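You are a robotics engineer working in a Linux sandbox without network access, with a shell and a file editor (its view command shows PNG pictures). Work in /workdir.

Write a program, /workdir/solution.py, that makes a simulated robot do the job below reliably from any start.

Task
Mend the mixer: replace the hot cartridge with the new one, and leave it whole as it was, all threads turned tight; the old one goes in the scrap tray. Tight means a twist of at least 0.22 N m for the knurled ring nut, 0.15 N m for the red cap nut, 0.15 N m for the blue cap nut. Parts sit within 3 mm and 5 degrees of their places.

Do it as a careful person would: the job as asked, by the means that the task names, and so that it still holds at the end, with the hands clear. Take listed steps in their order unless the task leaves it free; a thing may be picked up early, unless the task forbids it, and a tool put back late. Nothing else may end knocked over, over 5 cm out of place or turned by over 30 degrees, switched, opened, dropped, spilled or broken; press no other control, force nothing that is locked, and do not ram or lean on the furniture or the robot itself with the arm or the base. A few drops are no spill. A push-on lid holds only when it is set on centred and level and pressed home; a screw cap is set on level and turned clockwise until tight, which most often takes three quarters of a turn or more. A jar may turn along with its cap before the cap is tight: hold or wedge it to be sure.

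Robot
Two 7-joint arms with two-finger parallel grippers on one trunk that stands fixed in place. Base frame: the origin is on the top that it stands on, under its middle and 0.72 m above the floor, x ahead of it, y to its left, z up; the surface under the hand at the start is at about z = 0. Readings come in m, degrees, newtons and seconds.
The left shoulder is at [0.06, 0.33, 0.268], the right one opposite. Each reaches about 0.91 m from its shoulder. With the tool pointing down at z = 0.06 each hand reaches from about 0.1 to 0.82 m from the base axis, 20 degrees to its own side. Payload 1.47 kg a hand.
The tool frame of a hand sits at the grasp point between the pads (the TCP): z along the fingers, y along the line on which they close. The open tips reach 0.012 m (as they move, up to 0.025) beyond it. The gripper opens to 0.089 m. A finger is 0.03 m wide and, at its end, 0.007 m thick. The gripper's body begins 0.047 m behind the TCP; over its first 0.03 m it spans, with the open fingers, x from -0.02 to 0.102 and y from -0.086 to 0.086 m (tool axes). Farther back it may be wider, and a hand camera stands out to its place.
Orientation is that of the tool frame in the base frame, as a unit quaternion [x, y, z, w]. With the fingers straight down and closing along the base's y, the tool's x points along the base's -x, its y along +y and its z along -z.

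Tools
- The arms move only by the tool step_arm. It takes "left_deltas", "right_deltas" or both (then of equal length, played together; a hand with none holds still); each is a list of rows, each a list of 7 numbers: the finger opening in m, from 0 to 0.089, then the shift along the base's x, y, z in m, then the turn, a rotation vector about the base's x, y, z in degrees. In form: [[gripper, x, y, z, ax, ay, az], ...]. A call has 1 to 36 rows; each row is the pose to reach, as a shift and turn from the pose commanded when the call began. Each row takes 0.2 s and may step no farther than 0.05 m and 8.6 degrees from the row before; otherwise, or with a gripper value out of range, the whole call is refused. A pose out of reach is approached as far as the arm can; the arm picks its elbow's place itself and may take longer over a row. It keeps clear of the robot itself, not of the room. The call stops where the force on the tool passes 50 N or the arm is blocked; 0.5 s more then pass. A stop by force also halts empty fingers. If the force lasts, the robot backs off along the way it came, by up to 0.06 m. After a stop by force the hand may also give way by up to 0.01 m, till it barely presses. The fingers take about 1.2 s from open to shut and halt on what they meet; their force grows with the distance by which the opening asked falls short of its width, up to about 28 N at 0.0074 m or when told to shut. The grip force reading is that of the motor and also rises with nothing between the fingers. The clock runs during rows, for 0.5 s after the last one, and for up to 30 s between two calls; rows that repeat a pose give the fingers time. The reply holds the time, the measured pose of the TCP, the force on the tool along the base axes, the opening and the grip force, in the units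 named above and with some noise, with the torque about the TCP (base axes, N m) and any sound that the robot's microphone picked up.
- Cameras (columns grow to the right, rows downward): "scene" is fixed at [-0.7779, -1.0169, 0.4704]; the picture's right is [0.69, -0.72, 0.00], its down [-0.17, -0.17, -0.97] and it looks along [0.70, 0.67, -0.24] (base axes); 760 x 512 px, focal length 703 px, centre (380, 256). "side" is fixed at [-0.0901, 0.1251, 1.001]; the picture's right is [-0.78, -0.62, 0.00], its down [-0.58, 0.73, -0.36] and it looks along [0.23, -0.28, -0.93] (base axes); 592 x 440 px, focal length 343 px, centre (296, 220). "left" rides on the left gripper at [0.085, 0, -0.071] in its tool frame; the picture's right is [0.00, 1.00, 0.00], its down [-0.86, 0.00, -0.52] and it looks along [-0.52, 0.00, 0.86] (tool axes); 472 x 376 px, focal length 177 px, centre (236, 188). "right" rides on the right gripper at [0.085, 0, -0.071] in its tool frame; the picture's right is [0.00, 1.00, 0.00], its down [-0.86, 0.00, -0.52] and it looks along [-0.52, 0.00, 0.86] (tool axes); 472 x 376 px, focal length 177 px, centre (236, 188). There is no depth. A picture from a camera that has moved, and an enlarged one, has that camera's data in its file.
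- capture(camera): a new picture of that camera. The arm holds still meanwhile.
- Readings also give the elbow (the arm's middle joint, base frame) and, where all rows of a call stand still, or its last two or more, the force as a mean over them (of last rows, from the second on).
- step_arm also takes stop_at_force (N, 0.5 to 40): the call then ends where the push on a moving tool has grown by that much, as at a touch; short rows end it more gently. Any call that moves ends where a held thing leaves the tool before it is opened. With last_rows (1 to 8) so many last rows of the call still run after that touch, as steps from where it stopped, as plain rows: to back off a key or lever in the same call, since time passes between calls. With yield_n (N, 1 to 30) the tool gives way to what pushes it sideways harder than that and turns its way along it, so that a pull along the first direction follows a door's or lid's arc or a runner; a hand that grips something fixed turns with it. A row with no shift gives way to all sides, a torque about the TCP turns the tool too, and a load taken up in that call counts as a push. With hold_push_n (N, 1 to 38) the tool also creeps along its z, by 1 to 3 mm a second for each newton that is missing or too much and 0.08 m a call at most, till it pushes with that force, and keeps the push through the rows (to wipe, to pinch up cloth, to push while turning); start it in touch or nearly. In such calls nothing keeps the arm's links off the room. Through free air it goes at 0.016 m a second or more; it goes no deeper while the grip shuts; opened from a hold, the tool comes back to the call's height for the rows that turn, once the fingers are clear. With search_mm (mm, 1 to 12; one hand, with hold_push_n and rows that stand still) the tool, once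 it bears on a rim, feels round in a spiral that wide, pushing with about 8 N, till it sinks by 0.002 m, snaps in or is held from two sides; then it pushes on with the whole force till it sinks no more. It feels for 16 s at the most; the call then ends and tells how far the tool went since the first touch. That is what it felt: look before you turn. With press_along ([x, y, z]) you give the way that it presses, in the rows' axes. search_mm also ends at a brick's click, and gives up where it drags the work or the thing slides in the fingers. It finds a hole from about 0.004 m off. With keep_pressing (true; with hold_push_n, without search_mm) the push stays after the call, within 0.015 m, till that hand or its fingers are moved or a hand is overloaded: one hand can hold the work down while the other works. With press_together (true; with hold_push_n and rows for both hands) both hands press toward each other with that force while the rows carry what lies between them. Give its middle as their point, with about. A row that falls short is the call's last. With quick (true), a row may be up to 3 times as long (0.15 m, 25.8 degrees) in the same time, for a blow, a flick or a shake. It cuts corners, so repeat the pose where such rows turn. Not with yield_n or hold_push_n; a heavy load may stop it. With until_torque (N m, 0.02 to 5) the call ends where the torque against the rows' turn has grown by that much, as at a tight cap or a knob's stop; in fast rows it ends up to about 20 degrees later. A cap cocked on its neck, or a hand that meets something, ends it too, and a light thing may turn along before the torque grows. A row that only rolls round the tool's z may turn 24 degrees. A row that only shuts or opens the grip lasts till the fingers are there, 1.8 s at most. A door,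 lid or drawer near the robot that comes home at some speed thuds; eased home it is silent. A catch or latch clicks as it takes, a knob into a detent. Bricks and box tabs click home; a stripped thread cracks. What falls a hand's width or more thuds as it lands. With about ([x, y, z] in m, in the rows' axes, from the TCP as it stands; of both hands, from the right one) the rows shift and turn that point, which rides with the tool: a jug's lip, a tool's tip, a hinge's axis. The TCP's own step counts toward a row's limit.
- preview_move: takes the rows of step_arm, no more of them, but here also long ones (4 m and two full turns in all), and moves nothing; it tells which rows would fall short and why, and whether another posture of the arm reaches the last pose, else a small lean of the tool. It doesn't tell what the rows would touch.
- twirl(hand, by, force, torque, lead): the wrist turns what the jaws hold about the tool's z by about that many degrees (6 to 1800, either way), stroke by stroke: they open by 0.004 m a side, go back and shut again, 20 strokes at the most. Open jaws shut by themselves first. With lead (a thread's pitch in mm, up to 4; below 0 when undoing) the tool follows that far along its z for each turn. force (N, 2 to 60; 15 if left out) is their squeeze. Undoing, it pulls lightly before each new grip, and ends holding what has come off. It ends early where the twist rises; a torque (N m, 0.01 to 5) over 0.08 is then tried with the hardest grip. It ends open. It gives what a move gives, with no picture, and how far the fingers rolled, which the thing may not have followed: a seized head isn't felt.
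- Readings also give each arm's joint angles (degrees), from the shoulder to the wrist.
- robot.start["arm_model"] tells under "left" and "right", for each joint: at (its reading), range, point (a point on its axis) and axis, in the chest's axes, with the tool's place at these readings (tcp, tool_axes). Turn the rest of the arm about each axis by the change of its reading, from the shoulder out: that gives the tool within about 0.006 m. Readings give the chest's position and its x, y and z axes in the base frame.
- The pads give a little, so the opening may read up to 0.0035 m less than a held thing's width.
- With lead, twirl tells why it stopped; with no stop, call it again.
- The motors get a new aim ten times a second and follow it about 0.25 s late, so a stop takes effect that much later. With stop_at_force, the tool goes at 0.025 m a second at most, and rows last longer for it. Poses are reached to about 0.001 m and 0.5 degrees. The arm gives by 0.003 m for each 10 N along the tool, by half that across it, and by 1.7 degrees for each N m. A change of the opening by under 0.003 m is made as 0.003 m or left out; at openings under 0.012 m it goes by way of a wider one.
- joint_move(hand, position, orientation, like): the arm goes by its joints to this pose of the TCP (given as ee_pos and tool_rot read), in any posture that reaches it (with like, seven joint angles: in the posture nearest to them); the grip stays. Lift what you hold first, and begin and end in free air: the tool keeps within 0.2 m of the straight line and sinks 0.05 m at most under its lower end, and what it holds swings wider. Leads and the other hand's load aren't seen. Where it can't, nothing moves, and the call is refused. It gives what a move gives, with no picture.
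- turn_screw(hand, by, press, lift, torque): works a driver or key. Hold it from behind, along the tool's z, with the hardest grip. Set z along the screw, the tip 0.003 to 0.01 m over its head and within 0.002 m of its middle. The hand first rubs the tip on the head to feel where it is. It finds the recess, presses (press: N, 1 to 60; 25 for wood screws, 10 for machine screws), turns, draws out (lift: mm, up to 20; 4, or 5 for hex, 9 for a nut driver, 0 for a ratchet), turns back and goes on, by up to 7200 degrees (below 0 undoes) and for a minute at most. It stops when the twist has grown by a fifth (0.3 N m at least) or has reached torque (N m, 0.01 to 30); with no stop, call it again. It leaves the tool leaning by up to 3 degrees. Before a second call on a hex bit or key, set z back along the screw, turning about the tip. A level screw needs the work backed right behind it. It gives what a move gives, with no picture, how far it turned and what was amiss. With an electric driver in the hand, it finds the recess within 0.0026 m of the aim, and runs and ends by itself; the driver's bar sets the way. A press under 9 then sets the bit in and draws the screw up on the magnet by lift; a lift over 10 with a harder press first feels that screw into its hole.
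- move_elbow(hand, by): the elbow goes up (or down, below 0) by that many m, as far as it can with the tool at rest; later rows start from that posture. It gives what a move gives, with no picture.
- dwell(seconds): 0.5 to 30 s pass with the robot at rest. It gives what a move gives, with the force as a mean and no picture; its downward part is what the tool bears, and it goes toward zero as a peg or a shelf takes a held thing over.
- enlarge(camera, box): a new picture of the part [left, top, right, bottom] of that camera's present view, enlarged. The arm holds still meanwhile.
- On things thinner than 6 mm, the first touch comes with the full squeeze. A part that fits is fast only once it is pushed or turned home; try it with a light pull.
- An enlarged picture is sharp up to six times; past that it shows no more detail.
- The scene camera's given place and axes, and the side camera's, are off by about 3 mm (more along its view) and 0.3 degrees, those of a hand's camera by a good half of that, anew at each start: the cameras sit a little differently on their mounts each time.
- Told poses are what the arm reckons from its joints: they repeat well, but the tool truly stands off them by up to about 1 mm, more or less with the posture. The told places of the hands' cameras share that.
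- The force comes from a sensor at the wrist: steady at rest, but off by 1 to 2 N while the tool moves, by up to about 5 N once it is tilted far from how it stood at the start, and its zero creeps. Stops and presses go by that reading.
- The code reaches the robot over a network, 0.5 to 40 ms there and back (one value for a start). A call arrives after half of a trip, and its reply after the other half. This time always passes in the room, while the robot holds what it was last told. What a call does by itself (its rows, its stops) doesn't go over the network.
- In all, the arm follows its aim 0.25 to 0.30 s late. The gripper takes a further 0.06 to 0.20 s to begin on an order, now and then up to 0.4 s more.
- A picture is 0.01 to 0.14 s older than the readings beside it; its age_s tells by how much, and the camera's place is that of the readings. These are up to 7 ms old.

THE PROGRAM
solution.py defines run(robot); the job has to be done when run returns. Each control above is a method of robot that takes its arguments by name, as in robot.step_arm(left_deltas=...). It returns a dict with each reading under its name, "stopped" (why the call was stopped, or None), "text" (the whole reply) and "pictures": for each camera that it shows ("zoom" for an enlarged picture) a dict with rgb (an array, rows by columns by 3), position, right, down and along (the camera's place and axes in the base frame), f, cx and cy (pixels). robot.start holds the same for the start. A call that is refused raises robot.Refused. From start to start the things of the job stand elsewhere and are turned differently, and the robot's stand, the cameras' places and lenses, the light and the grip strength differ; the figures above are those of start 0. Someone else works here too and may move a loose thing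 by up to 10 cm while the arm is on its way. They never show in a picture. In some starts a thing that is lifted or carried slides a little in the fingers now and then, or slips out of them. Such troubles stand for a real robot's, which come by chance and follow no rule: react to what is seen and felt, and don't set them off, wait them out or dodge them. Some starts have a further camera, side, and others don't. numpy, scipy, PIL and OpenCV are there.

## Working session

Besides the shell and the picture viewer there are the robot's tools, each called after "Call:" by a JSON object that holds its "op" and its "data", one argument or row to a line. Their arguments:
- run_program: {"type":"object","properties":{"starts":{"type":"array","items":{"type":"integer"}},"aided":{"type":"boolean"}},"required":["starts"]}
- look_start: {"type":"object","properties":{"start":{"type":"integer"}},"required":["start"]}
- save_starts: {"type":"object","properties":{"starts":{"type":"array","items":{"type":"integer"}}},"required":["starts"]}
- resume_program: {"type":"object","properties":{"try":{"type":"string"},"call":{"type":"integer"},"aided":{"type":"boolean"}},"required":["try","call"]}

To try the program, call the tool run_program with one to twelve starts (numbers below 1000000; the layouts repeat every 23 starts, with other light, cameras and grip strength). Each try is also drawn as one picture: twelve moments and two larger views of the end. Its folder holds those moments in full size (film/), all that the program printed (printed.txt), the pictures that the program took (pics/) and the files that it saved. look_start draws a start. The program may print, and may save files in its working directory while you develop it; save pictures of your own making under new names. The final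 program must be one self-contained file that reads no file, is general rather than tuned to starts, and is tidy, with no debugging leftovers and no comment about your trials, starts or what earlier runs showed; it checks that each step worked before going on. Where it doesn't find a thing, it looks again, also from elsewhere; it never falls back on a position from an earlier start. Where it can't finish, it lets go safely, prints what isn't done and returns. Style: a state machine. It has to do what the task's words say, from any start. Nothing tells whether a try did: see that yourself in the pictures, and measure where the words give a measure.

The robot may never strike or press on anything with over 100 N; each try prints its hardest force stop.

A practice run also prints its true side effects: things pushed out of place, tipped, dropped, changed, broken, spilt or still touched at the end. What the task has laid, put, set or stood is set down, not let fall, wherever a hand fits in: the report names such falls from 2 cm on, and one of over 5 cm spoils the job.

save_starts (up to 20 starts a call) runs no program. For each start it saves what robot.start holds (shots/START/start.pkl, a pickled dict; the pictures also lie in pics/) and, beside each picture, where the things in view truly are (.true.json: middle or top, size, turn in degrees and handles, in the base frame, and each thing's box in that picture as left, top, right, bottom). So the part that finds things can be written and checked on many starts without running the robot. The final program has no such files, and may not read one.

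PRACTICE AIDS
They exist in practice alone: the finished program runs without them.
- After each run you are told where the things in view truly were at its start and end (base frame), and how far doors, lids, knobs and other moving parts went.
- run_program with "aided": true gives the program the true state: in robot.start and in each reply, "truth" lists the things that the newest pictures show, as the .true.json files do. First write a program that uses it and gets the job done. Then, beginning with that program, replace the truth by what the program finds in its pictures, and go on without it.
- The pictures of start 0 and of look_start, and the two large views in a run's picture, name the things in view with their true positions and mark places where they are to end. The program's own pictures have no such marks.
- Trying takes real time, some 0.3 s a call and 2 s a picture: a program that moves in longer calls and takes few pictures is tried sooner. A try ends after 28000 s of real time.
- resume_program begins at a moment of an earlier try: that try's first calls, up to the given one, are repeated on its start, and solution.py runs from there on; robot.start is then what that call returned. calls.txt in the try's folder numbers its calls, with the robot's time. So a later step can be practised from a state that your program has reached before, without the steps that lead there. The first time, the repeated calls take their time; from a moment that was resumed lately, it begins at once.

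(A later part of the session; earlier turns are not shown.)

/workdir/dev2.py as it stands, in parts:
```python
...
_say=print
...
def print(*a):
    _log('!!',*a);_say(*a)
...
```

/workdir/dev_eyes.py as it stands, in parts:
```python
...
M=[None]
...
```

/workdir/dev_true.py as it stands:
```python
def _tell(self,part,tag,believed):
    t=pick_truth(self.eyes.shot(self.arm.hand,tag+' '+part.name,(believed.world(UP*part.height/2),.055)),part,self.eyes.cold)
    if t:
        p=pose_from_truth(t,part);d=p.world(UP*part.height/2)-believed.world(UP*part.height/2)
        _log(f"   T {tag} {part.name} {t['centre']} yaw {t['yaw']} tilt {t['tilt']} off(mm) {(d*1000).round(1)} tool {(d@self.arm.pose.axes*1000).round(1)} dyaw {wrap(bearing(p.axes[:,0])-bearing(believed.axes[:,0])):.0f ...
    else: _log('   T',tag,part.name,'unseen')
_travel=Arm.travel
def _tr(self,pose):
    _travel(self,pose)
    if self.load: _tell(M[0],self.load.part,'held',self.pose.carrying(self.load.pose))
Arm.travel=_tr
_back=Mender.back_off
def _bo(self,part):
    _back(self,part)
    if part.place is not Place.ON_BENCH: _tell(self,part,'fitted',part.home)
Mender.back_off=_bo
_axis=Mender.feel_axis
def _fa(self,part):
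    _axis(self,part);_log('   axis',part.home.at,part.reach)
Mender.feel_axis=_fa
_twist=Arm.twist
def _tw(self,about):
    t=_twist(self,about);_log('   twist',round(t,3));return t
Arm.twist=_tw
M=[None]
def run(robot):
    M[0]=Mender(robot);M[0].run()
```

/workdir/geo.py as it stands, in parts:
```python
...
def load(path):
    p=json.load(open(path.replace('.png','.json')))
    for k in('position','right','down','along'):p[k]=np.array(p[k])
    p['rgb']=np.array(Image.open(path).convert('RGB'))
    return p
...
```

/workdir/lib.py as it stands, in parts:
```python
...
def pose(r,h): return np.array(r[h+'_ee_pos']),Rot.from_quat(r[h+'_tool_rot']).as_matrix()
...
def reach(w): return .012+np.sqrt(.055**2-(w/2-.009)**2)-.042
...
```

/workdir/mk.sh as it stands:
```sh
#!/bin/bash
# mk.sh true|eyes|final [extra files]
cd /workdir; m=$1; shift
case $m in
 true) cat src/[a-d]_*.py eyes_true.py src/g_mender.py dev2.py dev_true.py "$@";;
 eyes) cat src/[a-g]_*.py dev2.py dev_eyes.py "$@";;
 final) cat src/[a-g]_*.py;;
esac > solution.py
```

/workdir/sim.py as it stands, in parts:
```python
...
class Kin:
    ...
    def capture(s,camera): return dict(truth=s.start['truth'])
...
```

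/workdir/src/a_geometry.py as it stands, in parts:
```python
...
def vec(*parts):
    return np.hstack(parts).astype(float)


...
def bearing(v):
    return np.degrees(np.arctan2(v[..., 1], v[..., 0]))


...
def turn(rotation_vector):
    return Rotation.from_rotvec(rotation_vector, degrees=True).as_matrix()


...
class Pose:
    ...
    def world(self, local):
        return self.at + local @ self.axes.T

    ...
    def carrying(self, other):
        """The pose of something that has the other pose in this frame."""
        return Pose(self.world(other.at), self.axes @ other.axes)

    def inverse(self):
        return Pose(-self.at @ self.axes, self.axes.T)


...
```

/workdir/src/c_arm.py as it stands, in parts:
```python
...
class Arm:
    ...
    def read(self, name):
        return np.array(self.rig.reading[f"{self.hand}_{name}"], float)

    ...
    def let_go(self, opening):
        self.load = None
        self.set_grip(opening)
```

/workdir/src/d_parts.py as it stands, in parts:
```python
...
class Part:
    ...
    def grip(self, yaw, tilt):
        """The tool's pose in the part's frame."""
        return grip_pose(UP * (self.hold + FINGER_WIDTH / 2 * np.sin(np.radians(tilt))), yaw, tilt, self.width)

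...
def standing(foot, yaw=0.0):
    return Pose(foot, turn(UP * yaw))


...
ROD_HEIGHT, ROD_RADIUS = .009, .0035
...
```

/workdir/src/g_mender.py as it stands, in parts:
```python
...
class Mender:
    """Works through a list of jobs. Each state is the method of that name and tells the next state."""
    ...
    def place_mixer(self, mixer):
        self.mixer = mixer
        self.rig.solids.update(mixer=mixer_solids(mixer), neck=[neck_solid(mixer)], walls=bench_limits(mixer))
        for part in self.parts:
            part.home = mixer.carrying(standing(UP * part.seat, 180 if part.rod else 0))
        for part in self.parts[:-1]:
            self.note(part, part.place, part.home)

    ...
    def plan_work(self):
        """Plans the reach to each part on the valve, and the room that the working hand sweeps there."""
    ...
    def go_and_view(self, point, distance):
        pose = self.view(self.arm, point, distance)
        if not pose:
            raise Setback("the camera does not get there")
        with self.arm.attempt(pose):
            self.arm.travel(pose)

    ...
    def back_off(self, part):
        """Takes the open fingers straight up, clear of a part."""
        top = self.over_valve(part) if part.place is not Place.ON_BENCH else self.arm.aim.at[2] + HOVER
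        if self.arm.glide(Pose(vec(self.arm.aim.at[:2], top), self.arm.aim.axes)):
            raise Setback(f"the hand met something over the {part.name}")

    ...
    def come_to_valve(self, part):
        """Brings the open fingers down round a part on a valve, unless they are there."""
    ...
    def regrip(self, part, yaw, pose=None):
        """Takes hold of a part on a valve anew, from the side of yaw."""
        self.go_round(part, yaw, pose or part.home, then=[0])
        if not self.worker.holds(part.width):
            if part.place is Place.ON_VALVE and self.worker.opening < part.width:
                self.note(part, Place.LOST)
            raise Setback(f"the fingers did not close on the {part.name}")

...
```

View /tmp/z.png

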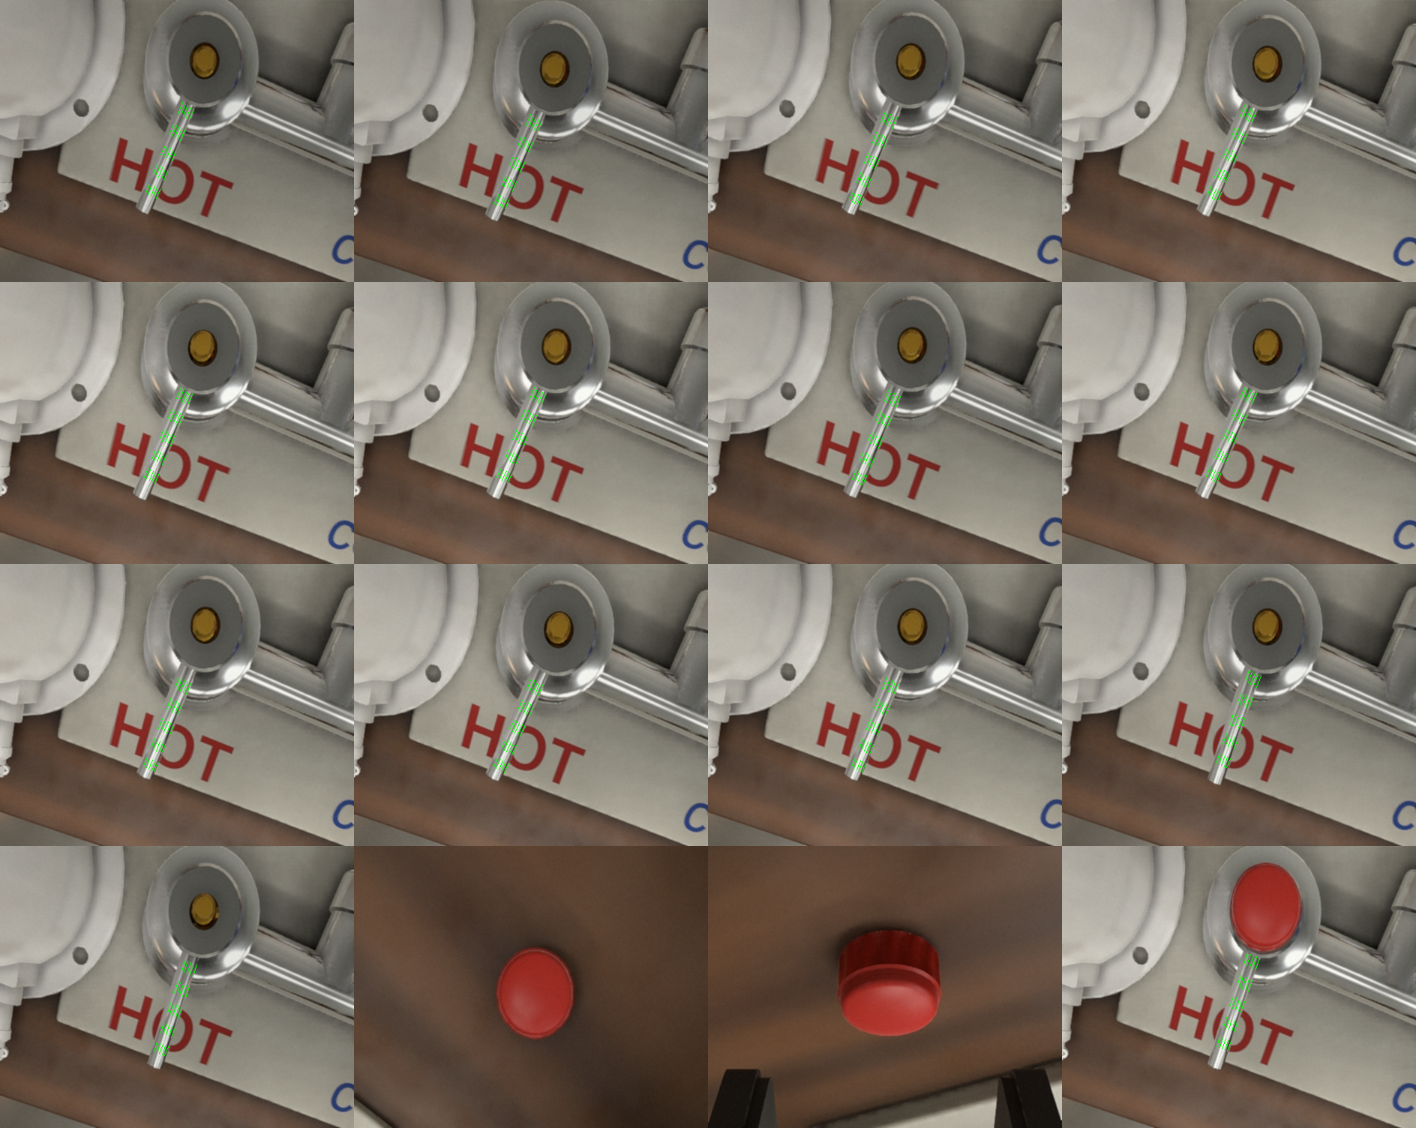

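```bash
cd /workdir && sed -n 396,424p runs/053_start195/calls.txt | tr '\n' ';'; echo; grep -h -A14 '^@ align' runs/05[24]_start*/log.txt runs/047_*/log.txt | grep 'rod_yaw' | awk '{print $4}' | cut -c1-6 | tr '\n' ' '; echo; for f in runs/047_start18[1-9]/log.txt runs/047_start19*/log.txt; do grep 'rod_yaw' $f | awk '{printf "%.1f ", ($4>0?$4-180:$4+180)}'; echo -n '| '; done; echo; grep -A14 -m1 '^@ align' runs/047_start183/log.txt | cut -c1-170
```

```text
396 889.2 s joint_move;397 891.2 s joint_move;398 891.2 s enlarge;399 893.2 s step_arm;400 894.5 s joint_move;401 896.2 s joint_move;402 897.9 s joint_move;403 900.8 s step_arm;404 902.7 s step_arm;405 903.7 s step_arm;406 904.8 s step_arm;407 905.9 s step_arm;408 907.9 s joint_move;409 909.8 s joint_move;410 910.7 s joint_move;411 910.7 s enlarge;412 912.0 s step_arm;413 914.0 s joint_move;414 915.3 s joint_move;415 918.2 s step_arm;416 920.1 s step_arm;417 921.0 s step_arm;418 922.2 s step_arm;419 923.1 s step_arm;420 924.5 s joint_move;421 925.5 s joint_move;422 927.1 s joint_move;423 927.2 s enlarge;424 929.2 s step_arm;
178.59 178.59 178.52 178.00 178.91 179.20 178.86 178.86 175.50 178.68 178.29 177.40 177.60 179.01 178.88 178.51 179.90 179.60 -179.6 -179.0 179.70 179.70 178.82 178.38 178.41 179.00 -178.8 -178.5 179.79 178.91 179.21 178.91 179.20 178.68 
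-2.4 -1.0 -1.0 | -1.1 -1.5 | -0.1 -0.4 | 0.4 1.0 | -0.3 -0.3 | -1.2 -1.6 | -1.6 -1.0 | | 1.1 1.4 | -0.2 -1.1 | -0.8 -1.1 | -0.8 -1.3 | 
@ align lever call 363 t=823.5 cpu=52
  #364 joint r t=824.8 p=[0.0367, 0.1627, 0.1799] F=[0.5, -0.8, 0.7] Mz=-0.01 o=0.0363 g=0.1 q=[81, 9, 5, 115, 18, 60, 84]   
  #365 joint r t=825.9 p=[-0.033, 0.1961, 0.2182] F=[0.3, 0.1, 0.1] Mz=0.02 o=0.0363 g=0.0 q=[98, 13, 3, 103, 0, 65, 80]   
   E rod_yaw lever 179.90450703414487 score 0.61 
@ pick_up red cap nut call 366 t=825.9 cpu=52
  #367 joint r t=827.5 p=[0.0619, 0.1893, 0.1969] F=[0.4, 0.2, 0.3] Mz=0.02 o=0.0363 g=0.2 q=[86, 12, 6, 108, -5, 62, 59]   
  #368 joint r t=829.0 p=[0.1579, 0.2073, 0.1374] F=[0.4, 0.4, 0.3] Mz=0.02 o=0.0363 g=0.1 q=[78, 20, 2, 107, -1, 54, 20]   
   mouth 0.03
   E locate red cap nut [0.2   0.281 0.   ] x0.0 z[0. 0. 1.] score 0.61 
  #370 step_1 r t=830.2 p=[0.158, 0.207, 0.1366] F=[0.2, 0.1, 0.2] Mz=0.03 o=0.0363 g=0.0 q=[78, 20, 2, 107, -1, 54, 20]   
  #371 joint r t=832.1 p=[0.2266, 0.2662, 0.0771] F=[0.5, -0.3, 0.7] Mz=0.01 o=0.0363 g=0.0 q=[67, 37, 0, 93, 32, 51, 77]   
   E still_there red cap nut True score 0.61 
  #373 step_13 r t=835.4 p=[0.2081, 0.2763, 0.0302] F=[0.7, -0.6, 0.4] Mz=0.0 o=0.0363 g=0.0 q=[68, 42, 2, 93, 33, 46, 76] {'stop_a': 5}  
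  #374 step_1 r t=836.5 p=[0.2091, 0.2756, 0.0306] F=[0.5, -0.6, 0.6] Mz=0.0 o=0.023 g=27.7 q=[68, 42, 2, 93, 33, 46, 76]   
  #375 step_6 r t=838.3 p=[0.2266, 0.2652, 0.0765] F=[0.5, -0.6, 0.4] Mz=0.0 o=0.023 g=27.8 q=[67, 37, 1, 94, 31, 51, 77]   
```

```bash
cd /workdir && cat > dev_al.py <<'E'
def run(robot):
    m=M[0]=Mender(robot);arm=m.worker;e=m.eyes;lever=m.parts[1]
    def tell(tag):
        r=robot.capture(camera='right')
        t=[t for t in r['truth'] if t['name']=='tap lever' and t['centre'][1]>.2]
        _say(tag,'hand yaw %.1f'%(bearing(arm.pose.axes[:,1])+90),'aim %.1f'%(bearing(arm.aim.axes[:,1])+90),'Mz',arm.read('moment')[2],'o',arm.opening,[(x['centre'],x['yaw'],x['tilt']) for x in t])
    tilt=round(np.degrees(np.arccos(-arm.pose.axes[2,2]))/3)*3;yaw=bearing(arm.pose.axes[:,1])+90
    at=arm.pose.carrying(lever.grip(yaw,tilt).inverse()).at
    m.place_mixer(standing(vec(at[:2],0)));m.plan_work();_say(at,tilt,yaw,lever.reach);arm.grip=lever.ease+.004
    tell('open')
    for a in (6,):
        m.regrip(lever,lever.reach.middle);tell('gripped')
        m.turn(lever,lever.reach.middle+a);tell('turned')
        robot.dwell(seconds=1);tell('dwelt')
        arm.let_go(lever.ease);tell('let go')
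        m.back_off(lever);tell('backed off')
E
./mk.sh eyes dev_al.py
```

```text
(no output)
```

Call:
{"op": "resume_program", "data": {
  "try": "053_start195",
  "call": 403,
  "aided": true
}}

```text
start 195: the program ran to its end; ended at 909 s after 11 calls; force stops 0; side effects: none; picture: runs/055_start195/film.png
truly, at the start (base frame, m): new cartridge middle [0.24, 0.289, 0.039], turned 108.0 degrees; chrome shroud middle [0.065, 0.225, 0.062], turned -90.0 degrees; tap lever middle [0.043, 0.225, 0.089], turned -90.0 degrees; chrome shroud middle [0.065, 0.075, 0.062], turned -90.0 degrees; tap lever middle [0.043, 0.075, 0.089], turned -90.0 degrees; red cap nut middle [0.065, 0.225, 0.106], turned -90.0 degrees; blue cap nut middle [0.065, 0.075, 0.106], turned -90.0 degrees; scrap top [0.235, -0.15, 0.004], turned -90.0 degrees; leaflet middle [0.414, 0.142, 0.133], turned -88.0 degrees; scrap tray middle [0.235, -0.15, 0.015], turned -90.0 degrees
truly, at the end (base frame, m): new cartridge middle [0.065, 0.225, 0.069], turned 94.0 degrees; chrome shroud middle [0.066, 0.226, 0.062], turned -161.0 degrees; tap lever middle [0.044, 0.227, 0.089], turned -97.0 degrees; chrome shroud middle [0.065, 0.075, 0.062], turned -90.0 degrees; tap lever middle [0.043, 0.075, 0.089], turned -90.0 degrees; red cap nut middle [0.2, 0.22, 0.008], turned -56.0 degrees; blue cap nut middle [0.065, 0.075, 0.106], turned -90.0 degrees; hot cartridge middle [0.242, -0.154, 0.014], turned -150.0 degrees; scrap top [0.235, -0.15, 0.004], turned -90.0 degrees; leaflet middle [0.414, 0.142, 0.133], turned -88.0 degrees; scrap tray middle [0.235, -0.15, 0.015], turned -90.0 degrees
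[0.0655 0.2248 0.0805] 24 -35.078582616769395 Reach(tilt=24, low=np.float64(135.0), high=np.float64(155.0))
open hand yaw -35.1 aim -35.1 Mz 0.04 o 0.041 [([0.044, 0.231, 0.089], -103.0, 0)]
gripped hand yaw -35.1 aim -35.0 Mz 0.03 o 0.0259 [([0.044, 0.23, 0.089], -103.0, 0)]
turned hand yaw -28.9 aim -29.0 Mz 0.04 o 0.0259 [([0.044, 0.227, 0.089], -97.0, 0)]
dwelt hand yaw -28.9 aim -29.0 Mz 0.04 o 0.0259 [([0.044, 0.227, 0.089], -97.0, 0)]
let go hand yaw -29.0 aim -29.0 Mz 0.03 o 0.0371 [([0.044, 0.227, 0.089], -97.0, 0)]
backed off hand yaw -29.0 aim -29.0 Mz 0.02 o 0.0371 [([0.044, 0.227, 0.089], -97.0, 0)]
```

```bash
cd /workdir && python3 - <<'E'
s=open('dev_al.py').read()
s+='''    mv=Arm.move
    def move(a,c,**k):
        r=mv(a,c,**k);tell(c+' '+str(a.pose.at)+str(a.force));return r
    m.go_and_view(lever.home.world(vec(lever.rod / 3, 0, ROD_HEIGHT)), .2);tell('view')
    Arm.move=move
    m.come_to_valve(lever)
    robot.capture(camera='scene')
'''
open('dev_al.py','w').write(s)
E
./mk.sh eyes dev_al.py
```

```text
(no output)
```

Call:
{"op": "resume_program", "data": {
  "try": "053_start195",
  "call": 403,
  "aided": true
}}

```text
start 195: the program crashed; ended at 930 s after 44 calls; force stops 0; side effects: none; picture: runs/056_start195/film.png
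truly, at the start (base frame, m): new cartridge middle [0.24, 0.289, 0.039], turned 108.0 degrees; chrome shroud middle [0.065, 0.225, 0.062], turned -90.0 degrees; tap lever middle [0.043, 0.225, 0.089], turned -90.0 degrees; chrome shroud middle [0.065, 0.075, 0.062], turned -90.0 degrees; tap lever middle [0.043, 0.075, 0.089], turned -90.0 degrees; red cap nut middle [0.065, 0.225, 0.106], turned -90.0 degrees; blue cap nut middle [0.065, 0.075, 0.106], turned -90.0 degrees; scrap top [0.235, -0.15, 0.004], turned -90.0 degrees; leaflet middle [0.414, 0.142, 0.133], turned -88.0 degrees; scrap tray middle [0.235, -0.15, 0.015], turned -90.0 degrees
truly, at the end (base frame, m): new cartridge middle [0.065, 0.225, 0.069], turned 94.0 degrees; chrome shroud middle [0.066, 0.226, 0.062], turned -161.0 degrees; tap lever middle [0.043, 0.227, 0.089], turned -97.0 degrees; chrome shroud middle [0.065, 0.075, 0.062], turned -90.0 degrees; tap lever middle [0.043, 0.075, 0.089], turned -90.0 degrees; red cap nut middle [0.2, 0.22, 0.008], turned -56.0 degrees; blue cap nut middle [0.065, 0.075, 0.106], turned -90.0 degrees; hot cartridge middle [0.242, -0.154, 0.014], turned -150.0 degrees; scrap top [0.235, -0.15, 0.004], turned -90.0 degrees; leaflet middle [0.414, 0.142, 0.133], turned -88.0 degrees
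44, 0.231, 0.089], -103.0, 0)]
gripped hand yaw -35.1 aim -35.0 Mz 0.04 o 0.0259 [([0.044, 0.23, 0.089], -103.0, 0)]
turned hand yaw -29.0 aim -29.0 Mz 0.02 o 0.0259 [([0.043, 0.227, 0.089], -97.0, 0)]
dwelt hand yaw -29.0 aim -29.0 Mz 0.02 o 0.0259 [([0.043, 0.227, 0.089], -97.0, 0)]
let go hand yaw -29.0 aim -29.0 Mz 0.02 o 0.0371 [([0.043, 0.227, 0.089], -97.0, 0)]
backed off hand yaw -29.1 aim -29.0 Mz 0.0 o 0.0371 [([0.043, 0.227, 0.089], -97.0, 0)]
view hand yaw 20.0 aim 20.0 Mz 0.0 o 0.0371 [([0.043, 0.227, 0.089], -97.0, 0)]
joint_move [-0.072   0.6666  0.3698][0.5 0.1 1.6] hand yaw 19.9 aim 20.0 Mz 0.01 o 0.0371 [([0.043, 0.227, 0.089], -97.0, 0)]
joint_move [0.2269 0.6172 0.3285][ 0.4 -0.6  1.3] hand yaw 19.9 aim 20.0 Mz 0.01 o 0.0371 [([0.043, 0.227, 0.089], -97.0, 0)]
step_arm [0.321  0.5064 0.305 ][ 0.2 -0.7  1. ] hand yaw 19.9 aim 20.0 Mz 0.01 o 0.0371 [([0.043, 0.227, 0.089], -97.0, 0)]
step_arm [0.3427 0.4509 0.2948][-0.1 -0.8  0.8] hand yaw 19.9 aim 20.0 Mz 0.01 o 0.0371 [([0.043, 0.227, 0.089], -97.0, 0)]
step_arm [0.3429 0.4494 0.2947][-0.1 -0.7  0.8] hand yaw 19.9 aim 20.0 Mz 0.01 o 0.0371 [([0.043, 0.227, 0.089], -97.0, 0)]
step_arm [0.3429 0.4495 0.2947][-0.1 -0.7  0.9] hand yaw 19.9 aim 20.0 Mz 0.01 o 0.0371 [([0.043, 0.227, 0.089], -97.0, 0)]
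step_arm [0.3428 0.4495 0.2947][ 0.  -0.9  0.7] hand yaw 19.9 aim 20.0 Mz 0.01 o 0.0371 [([0.043, 0.227, 0.089], -97.0, 0)]
step_arm [0.3428 0.4495 0.2947][-0.1 -0.9  0.8] hand yaw 19.9 aim 20.0 Mz 0.0 o 0.0371 [([0.043, 0.227, 0.089], -97.0, 0)]
step_arm [0.3413 0.4367 0.2919][ 0.  -0.8  0.9] hand yaw 19.9 aim 20.0 Mz 0.01 o 0.0371 [([0.043, 0.227, 0.089], -97.0, 0)]
Traceback (most recent call last):
  File "solution.py", line 2376, in run
    m.come_to_valve(lever)
    ~~~~~~~~~~~~~~~^^^^^^^
  File "solution.py", line 2190, in come_to_valve
    self.engage(self.worker)
    ~~~~~~~~~~~^^^^^^^^^^^^^
  File "solution.py", line 1887, in engage
    idle.travel(ready_pose(idle))
    ~~~~~~~~~~~^^^^^^^^^^^^^^^^^^
  File "solution.py", line 571, in travel
    self.take_posture(postures[0])
    ~~~~~~~~~~~~~~~~~^^^^^^^^^^^^^
  File "solution.py", line 542, in take_posture
    raise Setback(f"the {self.hand} arm does not get through")
<run_path>.Setback: the left arm does not get through
```

```bash
cd /workdir && sed -i "s/lever=m.parts\[1\]/lever=m.parts[1];arm.other.stowed=True/" dev_al.py && ./mk.sh eyes dev_al.py
```

```text
(no output)
```

Call:
{"op": "resume_program", "data": {
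  "try": "053_start195",
  "call": 403,
  "aided": true
}}

```text
start 195: the program ran to its end; ended at 921 s after 24 calls; force stops 0; side effects: none; picture: runs/057_start195/film.png
truly, at the start (base frame, m): new cartridge middle [0.24, 0.289, 0.039], turned 108.0 degrees; chrome shroud middle [0.065, 0.225, 0.062], turned -90.0 degrees; tap lever middle [0.043, 0.225, 0.089], turned -90.0 degrees; chrome shroud middle [0.065, 0.075, 0.062], turned -90.0 degrees; tap lever middle [0.043, 0.075, 0.089], turned -90.0 degrees; red cap nut middle [0.065, 0.225, 0.106], turned -90.0 degrees; blue cap nut middle [0.065, 0.075, 0.106], turned -90.0 degrees; scrap top [0.235, -0.15, 0.004], turned -90.0 degrees; leaflet middle [0.414, 0.142, 0.133], turned -88.0 degrees; scrap tray middle [0.235, -0.15, 0.015], turned -90.0 degrees
truly, at the end (base frame, m): new cartridge middle [0.065, 0.225, 0.069], turned 94.0 degrees; chrome shroud middle [0.066, 0.226, 0.062], turned -161.0 degrees; tap lever middle [0.044, 0.227, 0.089], turned -97.0 degrees; chrome shroud middle [0.065, 0.075, 0.062], turned -90.0 degrees; tap lever middle [0.043, 0.075, 0.089], turned -90.0 degrees; red cap nut middle [0.2, 0.22, 0.008], turned -56.0 degrees; blue cap nut middle [0.065, 0.075, 0.106], turned -90.0 degrees; hot cartridge middle [0.242, -0.154, 0.014], turned -150.0 degrees; scrap top [0.235, -0.15, 0.004], turned -90.0 degrees; leaflet middle [0.414, 0.142, 0.133], turned -88.0 degrees; scrap tray middle [0.235, -0.15, 0.015], turned -90.0 degrees
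[0.0655 0.2248 0.0805] 24 -35.078582616769395 Reach(tilt=24, low=np.float64(135.0), high=np.float64(155.0))
open hand yaw -35.1 aim -35.1 Mz 0.04 o 0.041 [([0.044, 0.231, 0.089], -103.0, 0)]
gripped hand yaw -35.1 aim -35.0 Mz 0.02 o 0.0259 [([0.044, 0.23, 0.089], -103.0, 0)]
turned hand yaw -29.0 aim -29.0 Mz 0.03 o 0.0259 [([0.044, 0.227, 0.089], -97.0, 0)]
dwelt hand yaw -29.0 aim -29.0 Mz 0.03 o 0.0259 [([0.044, 0.227, 0.089], -97.0, 0)]
let go hand yaw -29.0 aim -29.0 Mz 0.03 o 0.0371 [([0.044, 0.227, 0.089], -97.0, 0)]
backed off hand yaw -29.1 aim -29.0 Mz 0.02 o 0.0371 [([0.044, 0.227, 0.089], -97.0, 0)]
view hand yaw 19.7 aim 20.0 Mz 0.01 o 0.0371 [([0.044, 0.227, 0.089], -97.0, 0)]
step_arm [-0.0337  0.1958  0.2182][-0.1  0.5  0.5] hand yaw 19.8 aim 20.0 Mz 0.01 o 0.041 [([0.044, 0.227, 0.089], -97.0, 0)]
joint_move [0.0557 0.1862 0.1671][-0.1  0.6  0.5] hand yaw -15.6 aim 20.0 Mz 0.02 o 0.041 [([0.044, 0.227, 0.089], -97.0, 0)]
joint_move [0.0736 0.2188 0.1578][-0.1  0.2  0.4] hand yaw -35.2 aim -15.4 Mz 0.01 o 0.041 [([0.044, 0.227, 0.089], -97.0, 0)]
step_arm [0.0739 0.2187 0.1113][-0.2  0.5  0.6] hand yaw -35.1 aim -35.0 Mz 0.03 o 0.041 [([0.044, 0.227, 0.089], -97.0, 0)]
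```

```bash
cd /workdir && cat > solution.py <<'E'
def run(robot):
    s=robot.start
    print(s['text'][:1500])
E
```

```text
(no output)
```

Call:
{"op": "resume_program", "data": {
  "try": "053_start195",
  "call": 400
}}

```text
start 195: the program ran to its end; ended at 895 s after 0 calls; force stops 0; side effects: none; picture: runs/058_start195/film.png
truly, at the start (base frame, m): new cartridge middle [0.24, 0.289, 0.039], turned 108.0 degrees; chrome shroud middle [0.065, 0.225, 0.062], turned -90.0 degrees; tap lever middle [0.043, 0.225, 0.089], turned -90.0 degrees; chrome shroud middle [0.065, 0.075, 0.062], turned -90.0 degrees; tap lever middle [0.043, 0.075, 0.089], turned -90.0 degrees; red cap nut middle [0.065, 0.225, 0.106], turned -90.0 degrees; blue cap nut middle [0.065, 0.075, 0.106], turned -90.0 degrees; scrap top [0.235, -0.15, 0.004], turned -90.0 degrees; leaflet middle [0.414, 0.142, 0.133], turned -88.0 degrees; scrap tray middle [0.235, -0.15, 0.015], turned -90.0 degrees
truly, at the end (base frame, m): new cartridge middle [0.065, 0.225, 0.069], turned 94.0 degrees; chrome shroud middle [0.066, 0.226, 0.062], turned -161.0 degrees; tap lever middle [0.044, 0.231, 0.089], turned -103.0 degrees; chrome shroud middle [0.065, 0.075, 0.062], turned -90.0 degrees; tap lever middle [0.043, 0.075, 0.089], turned -90.0 degrees; red cap nut middle [0.2, 0.22, 0.008], turned -56.0 degrees; blue cap nut middle [0.065, 0.075, 0.106], turned -90.0 degrees; hot cartridge middle [0.242, -0.154, 0.014], turned -150.0 degrees; scrap top [0.235, -0.15, 0.004], turned -90.0 degrees; leaflet middle [0.414, 0.142, 0.133], turned -88.0 degrees; scrap tray middle [0.235, -0.15, 0.015], turned -90.0 degrees
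time: 895.3
left_ee_pos: [-0.4987, 0.5353, 0.3121]
left_tool_rot: [-0.021, 1.0, 0.001, 0.002]
left_ft_force: [-0.6, 0.3, 1.0]
left_moment: [-0.01, -0.08, 0.0]
left_opening: 0.0889
left_finger_force: 0.0
left_joint angles: [-156.3, 25.2, -5.2, 69.8, 2.4, 85.3, 21.2]
left_elbow: [-0.0989, 0.3949, 0.5109]
right_ee_pos: [0.0002, 0.1757, 0.1412]
right_tool_rot: [0.978, -0.125, -0.163, 0.04]
right_ft_force: [-0.2, 0.4, 0.7]
right_moment: [-0.07, -0.08, 0.03]
right_opening: 0.041
right_finger_force: 0.0
right_joint angles: [83.5, 14.9, 6.5, 114.1, 21.4, 55.3, 91.4]
right_elbow: [0.0679, -0.2039, 0.5379]
chest position: [-0.0001, -0.0001, 0.2679]
chest axes: [[1.0, 0.0, 0.0], [0.0, 1.0, 0.0], [0.0, 0.0, 1.0]]
```

Call:
{"op": "resume_program", "data": {
  "try": "053_start195",
  "call": 401
}}

```text
start 195: the program ran to its end; ended at 897 s after 0 calls; force stops 0; side effects: none; picture: runs/059_start195/film.png
truly, at the start (base frame, m): new cartridge middle [0.24, 0.289, 0.039], turned 108.0 degrees; chrome shroud middle [0.065, 0.225, 0.062], turned -90.0 degrees; tap lever middle [0.043, 0.225, 0.089], turned -90.0 degrees; chrome shroud middle [0.065, 0.075, 0.062], turned -90.0 degrees; tap lever middle [0.043, 0.075, 0.089], turned -90.0 degrees; red cap nut middle [0.065, 0.225, 0.106], turned -90.0 degrees; blue cap nut middle [0.065, 0.075, 0.106], turned -90.0 degrees; scrap top [0.235, -0.15, 0.004], turned -90.0 degrees; leaflet middle [0.414, 0.142, 0.133], turned -88.0 degrees; scrap tray middle [0.235, -0.15, 0.015], turned -90.0 degrees
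truly, at the end (base frame, m): new cartridge middle [0.065, 0.225, 0.069], turned 94.0 degrees; chrome shroud middle [0.066, 0.226, 0.062], turned -161.0 degrees; tap lever middle [0.044, 0.231, 0.089], turned -103.0 degrees; chrome shroud middle [0.065, 0.075, 0.062], turned -90.0 degrees; tap lever middle [0.043, 0.075, 0.089], turned -90.0 degrees; red cap nut middle [0.2, 0.22, 0.008], turned -56.0 degrees; blue cap nut middle [0.065, 0.075, 0.106], turned -90.0 degrees; hot cartridge middle [0.242, -0.154, 0.014], turned -150.0 degrees; scrap top [0.235, -0.15, 0.004], turned -90.0 degrees; leaflet middle [0.414, 0.142, 0.133], turned -88.0 degrees; scrap tray middle [0.235, -0.15, 0.015], turned -90.0 degrees
time: 896.9
left_ee_pos: [-0.4988, 0.5353, 0.3121]
left_tool_rot: [-0.021, 1.0, 0.001, 0.002]
left_ft_force: [-0.6, 0.2, 1.0]
left_moment: [0.0, -0.08, -0.01]
left_opening: 0.0889
left_finger_force: 0.0
left_joint angles: [-156.3, 25.2, -5.2, 69.7, 2.4, 85.3, 21.2]
left_elbow: [-0.0989, 0.3949, 0.5109]
right_ee_pos: [0.0964, 0.203, 0.1941]
right_tool_rot: [0.967, -0.201, -0.14, -0.07]
right_ft_force: [-0.5, 0.4, 0.3]
right_moment: [-0.09, -0.09, 0.01]
right_opening: 0.041
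right_finger_force: 0.0
right_joint angles: [78.3, 8.3, 2.7, 115.9, 20.5, 48.6, 91.8]
right_elbow: [0.0769, -0.2369, 0.5499]
chest position: [-0.0001, -0.0001, 0.2679]
chest axes: [[1.0, 0.0, 0.0], [0.0, 1.0, 0.0], [0.0, 0.0, 1.0]]
```

Call:
{"op": "resume_program", "data": {
  "try": "053_start195",
  "call": 402
}}

```text
start 195: the program ran to its end; ended at 899 s after 0 calls; force stops 0; side effects: none; picture: runs/060_start195/film.png
truly, at the start (base frame, m): new cartridge middle [0.24, 0.289, 0.039], turned 108.0 degrees; chrome shroud middle [0.065, 0.225, 0.062], turned -90.0 degrees; tap lever middle [0.043, 0.225, 0.089], turned -90.0 degrees; chrome shroud middle [0.065, 0.075, 0.062], turned -90.0 degrees; tap lever middle [0.043, 0.075, 0.089], turned -90.0 degrees; red cap nut middle [0.065, 0.225, 0.106], turned -90.0 degrees; blue cap nut middle [0.065, 0.075, 0.106], turned -90.0 degrees; scrap top [0.235, -0.15, 0.004], turned -90.0 degrees; leaflet middle [0.414, 0.142, 0.133], turned -88.0 degrees; scrap tray middle [0.235, -0.15, 0.015], turned -90.0 degrees
truly, at the end (base frame, m): new cartridge middle [0.065, 0.225, 0.069], turned 94.0 degrees; chrome shroud middle [0.066, 0.226, 0.062], turned -161.0 degrees; tap lever middle [0.044, 0.231, 0.089], turned -103.0 degrees; chrome shroud middle [0.065, 0.075, 0.062], turned -90.0 degrees; tap lever middle [0.043, 0.075, 0.089], turned -90.0 degrees; red cap nut middle [0.2, 0.22, 0.008], turned -56.0 degrees; blue cap nut middle [0.065, 0.075, 0.106], turned -90.0 degrees; hot cartridge middle [0.242, -0.154, 0.014], turned -150.0 degrees; scrap top [0.235, -0.15, 0.004], turned -90.0 degrees; leaflet middle [0.414, 0.142, 0.133], turned -88.0 degrees; scrap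 tray middle [0.235, -0.15, 0.015], turned -90.0 degrees
time: 898.6
left_ee_pos: [-0.4988, 0.5353, 0.312]
left_tool_rot: [-0.021, 1.0, 0.001, 0.002]
left_ft_force: [-0.5, 0.3, 1.0]
left_moment: [0.0, -0.06, 0.0]
left_opening: 0.0889
left_finger_force: 0.0
left_joint angles: [-156.3, 25.2, -5.2, 69.7, 2.4, 85.3, 21.2]
left_elbow: [-0.0989, 0.3949, 0.5109]
right_ee_pos: [0.074, 0.2192, 0.158]
right_tool_rot: [0.933, -0.295, -0.198, -0.062]
right_ft_force: [-0.2, 0.4, 0.4]
right_moment: [-0.07, -0.06, 0.02]
right_opening: 0.041
right_finger_force: 0.0
right_joint angles: [78.1, 13.1, 4.4, 116.9, 30.5, 42.7, 96.0]
right_elbow: [0.0799, -0.2139, 0.5409]
chest position: [-0.0001, -0.0001, 0.2679]
chest axes: [[1.0, 0.0, 0.0], [0.0, 1.0, 0.0], [0.0, 0.0, 1.0]]
```

```bash
cd /workdir && ./mk.sh final
```

```text
(no output)
```

```bash
cd /workdir && cat > solution.py <<'E'
def run(robot):
    s=robot.start
    print([s['right_'+k] for k in('ee_pos','tool_rot','opening','ft_force')],s['stopped'])
E
```

```text
(no output)
```

Call:
{"op": "resume_program", "data": {
  "try": "053_start195",
  "call": 397
}}

```text
start 195: the program ran to its end; ended at 893 s after 0 calls; force stops 0; side effects: none; picture: runs/061_start195/film.png
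truly, at the start (base frame, m): new cartridge middle [0.24, 0.289, 0.039], turned 108.0 degrees; chrome shroud middle [0.065, 0.225, 0.062], turned -90.0 degrees; tap lever middle [0.043, 0.225, 0.089], turned -90.0 degrees; chrome shroud middle [0.065, 0.075, 0.062], turned -90.0 degrees; tap lever middle [0.043, 0.075, 0.089], turned -90.0 degrees; red cap nut middle [0.065, 0.225, 0.106], turned -90.0 degrees; blue cap nut middle [0.065, 0.075, 0.106], turned -90.0 degrees; scrap top [0.235, -0.15, 0.004], turned -90.0 degrees; leaflet middle [0.414, 0.142, 0.133], turned -88.0 degrees; scrap tray middle [0.235, -0.15, 0.015], turned -90.0 degrees
truly, at the end (base frame, m): new cartridge middle [0.065, 0.225, 0.069], turned 94.0 degrees; chrome shroud middle [0.066, 0.226, 0.062], turned -161.0 degrees; tap lever middle [0.044, 0.231, 0.089], turned -103.0 degrees; chrome shroud middle [0.065, 0.075, 0.062], turned -90.0 degrees; tap lever middle [0.043, 0.075, 0.089], turned -90.0 degrees; red cap nut middle [0.2, 0.22, 0.008], turned -56.0 degrees; blue cap nut middle [0.065, 0.075, 0.106], turned -90.0 degrees; hot cartridge middle [0.242, -0.154, 0.014], turned -150.0 degrees; scrap top [0.235, -0.15, 0.004], turned -90.0 degrees
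[[-0.0339, 0.1962, 0.2177], [0.985, 0.174, 0.001, 0.001], 0.0371, [-0.2, 0.2, 0.5]] None
```

Call:
{"op": "resume_program", "data": {
  "try": "053_start195",
  "call": 410
}}

```text
start 195: the program ran to its end; ended at 911 s after 0 calls; force stops 0; side effects: none; picture: runs/062_start195/film.png
truly, at the start (base frame, m): new cartridge middle [0.24, 0.289, 0.039], turned 108.0 degrees; chrome shroud middle [0.065, 0.225, 0.062], turned -90.0 degrees; tap lever middle [0.043, 0.225, 0.089], turned -90.0 degrees; chrome shroud middle [0.065, 0.075, 0.062], turned -90.0 degrees; tap lever middle [0.043, 0.075, 0.089], turned -90.0 degrees; red cap nut middle [0.065, 0.225, 0.106], turned -90.0 degrees; blue cap nut middle [0.065, 0.075, 0.106], turned -90.0 degrees; scrap top [0.235, -0.15, 0.004], turned -90.0 degrees; leaflet middle [0.414, 0.142, 0.133], turned -88.0 degrees; scrap tray middle [0.235, -0.15, 0.015], turned -90.0 degrees
truly, at the end (base frame, m): new cartridge middle [0.065, 0.225, 0.069], turned 94.0 degrees; chrome shroud middle [0.066, 0.226, 0.062], turned -161.0 degrees; tap lever middle [0.043, 0.227, 0.089], turned -97.0 degrees; chrome shroud middle [0.065, 0.075, 0.062], turned -90.0 degrees; tap lever middle [0.043, 0.075, 0.089], turned -90.0 degrees; red cap nut middle [0.2, 0.22, 0.008], turned -56.0 degrees; blue cap nut middle [0.065, 0.075, 0.106], turned -90.0 degrees; hot cartridge middle [0.242, -0.154, 0.014], turned -150.0 degrees; scrap top [0.235, -0.15, 0.004], turned -90.0 degrees
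[[-0.0333, 0.1957, 0.2183], [0.985, 0.175, 0.002, 0.001], 0.0371, [-0.5, 0.6, 0.6]] None
```

Call:
{"op": "resume_program", "data": {
  "try": "053_start195",
  "call": 416
}}

```text
start 195: the program ran to its end; ended at 921 s after 0 calls; force stops 0; side effects: mx lever hot is still touched; picture: runs/063_start195/film.png
truly, at the start (base frame, m): new cartridge middle [0.24, 0.289, 0.039], turned 108.0 degrees; chrome shroud middle [0.065, 0.225, 0.062], turned -90.0 degrees; tap lever middle [0.043, 0.225, 0.089], turned -90.0 degrees; chrome shroud middle [0.065, 0.075, 0.062], turned -90.0 degrees; tap lever middle [0.043, 0.075, 0.089], turned -90.0 degrees; red cap nut middle [0.065, 0.225, 0.106], turned -90.0 degrees; blue cap nut middle [0.065, 0.075, 0.106], turned -90.0 degrees; scrap top [0.235, -0.15, 0.004], turned -90.0 degrees; leaflet middle [0.414, 0.142, 0.133], turned -88.0 degrees; scrap tray middle [0.235, -0.15, 0.015], turned -90.0 degrees
truly, at the end (base frame, m): new cartridge middle [0.065, 0.225, 0.069], turned 94.0 degrees; chrome shroud middle [0.066, 0.226, 0.062], turned -161.0 degrees; tap lever middle [0.043, 0.227, 0.089], turned -97.0 degrees; chrome shroud middle [0.065, 0.075, 0.062], turned -90.0 degrees; tap lever middle [0.043, 0.075, 0.089], turned -90.0 degrees; red cap nut middle [0.2, 0.22, 0.008], turned -56.0 degrees; blue cap nut middle [0.065, 0.075, 0.106], turned -90.0 degrees; hot cartridge middle [0.242, -0.154, 0.014], turned -150.0 degrees; scrap top [0.235, -0.15, 0.004], turned -90.0 degrees; leaflet middle [0.414, 0.142, 0.133], turned -88.0 degrees; scrap tray middle [0.235, -0.15, 0.015], turned -90.0 degrees
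[[0.0733, 0.2187, 0.1114], [0.932, -0.295, -0.199, -0.06], 0.0266, [-0.4, 0.6, 0.5]] None
```

```bash
cd /workdir && ./mk.sh final
```

```text
(no output)
```

```bash
cd /workdir && python3 - <<'E'
import glob,json,numpy as np,cv2
from PIL import Image
rows=[]
for d in('053_start194','054_start194'):
    fs=sorted(glob.glob(f'runs/{d}/pics/*_zoom.png'))
    fs=fs[-6:]
    print([(f[-12:-9],json.load(open(f[:-3]+'json'))['position']) for f in fs])
    rows.append(np.hstack([np.array(Image.open(f).convert('RGB')) for f in fs[:3]]))
Image.fromarray(np.vstack(rows)).save('/tmp/z.png')
E
```

```text
[('425', [0.0457, 0.225, 0.2885]), ('438', [0.0452, 0.2244, 0.2881]), ('450', [0.046, 0.2262, 0.2886]), ('454', [0.4953, -0.1586, 0.1352]), ('457', [0.4824, -0.1496, 0.1061]), ('518', [0.0449, 0.2257, 0.2892])]
[('399', [0.3394, -0.291, 0.1073]), ('416', [0.0448, 0.2251, 0.288]), ('429', [0.0459, 0.2253, 0.288]), ('433', [0.4966, -0.1578, 0.1362]), ('436', [0.4839, -0.1489, 0.1053]), ('498', [0.045, 0.2248, 0.2885])]
```

View /tmp/z.png

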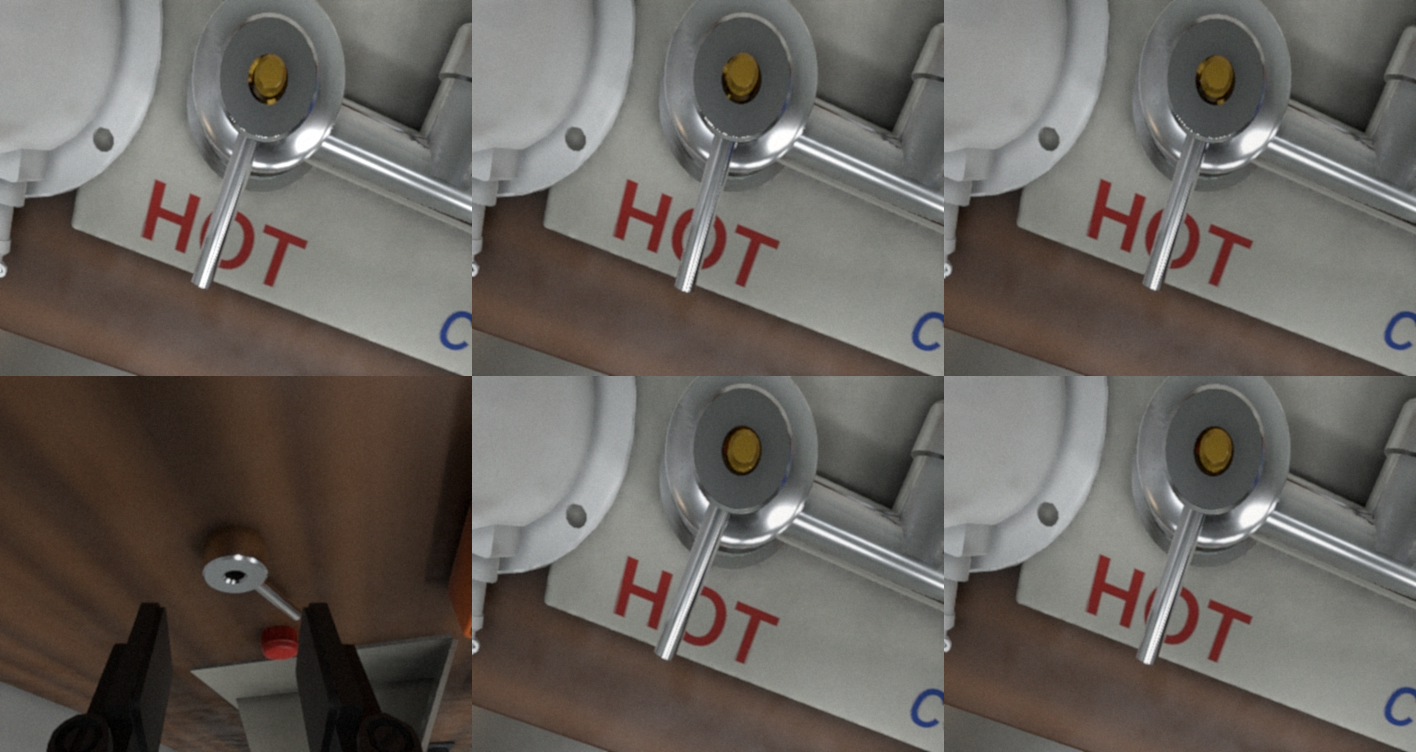

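```bash
cd /workdir && python3 - <<'E'
import glob,json,numpy as np,cv2
from PIL import Image
def crop(f,cx,cy,r=70): return np.array(Image.open(f).convert('RGB').crop((cx-r,cy-r,cx+r,cy+r)).resize((460,460),Image.BICUBIC))
a=[crop('runs/053_start194/pics/425_zoom.png',268,78),crop('runs/053_start194/pics/438_zoom.png',268,76),crop('runs/053_start194/pics/450_zoom.png',270,78)]
b=[crop('runs/054_start194/pics/416_zoom.png',270,75),crop('runs/054_start194/pics/429_zoom.png',270,75),crop('runs/053_start195/pics/603_zoom.png',272,84)]
Image.fromarray(np.vstack([np.hstack(a),np.hstack(b)])).save('/tmp/z.png')
E
```

```text
(no output)
```

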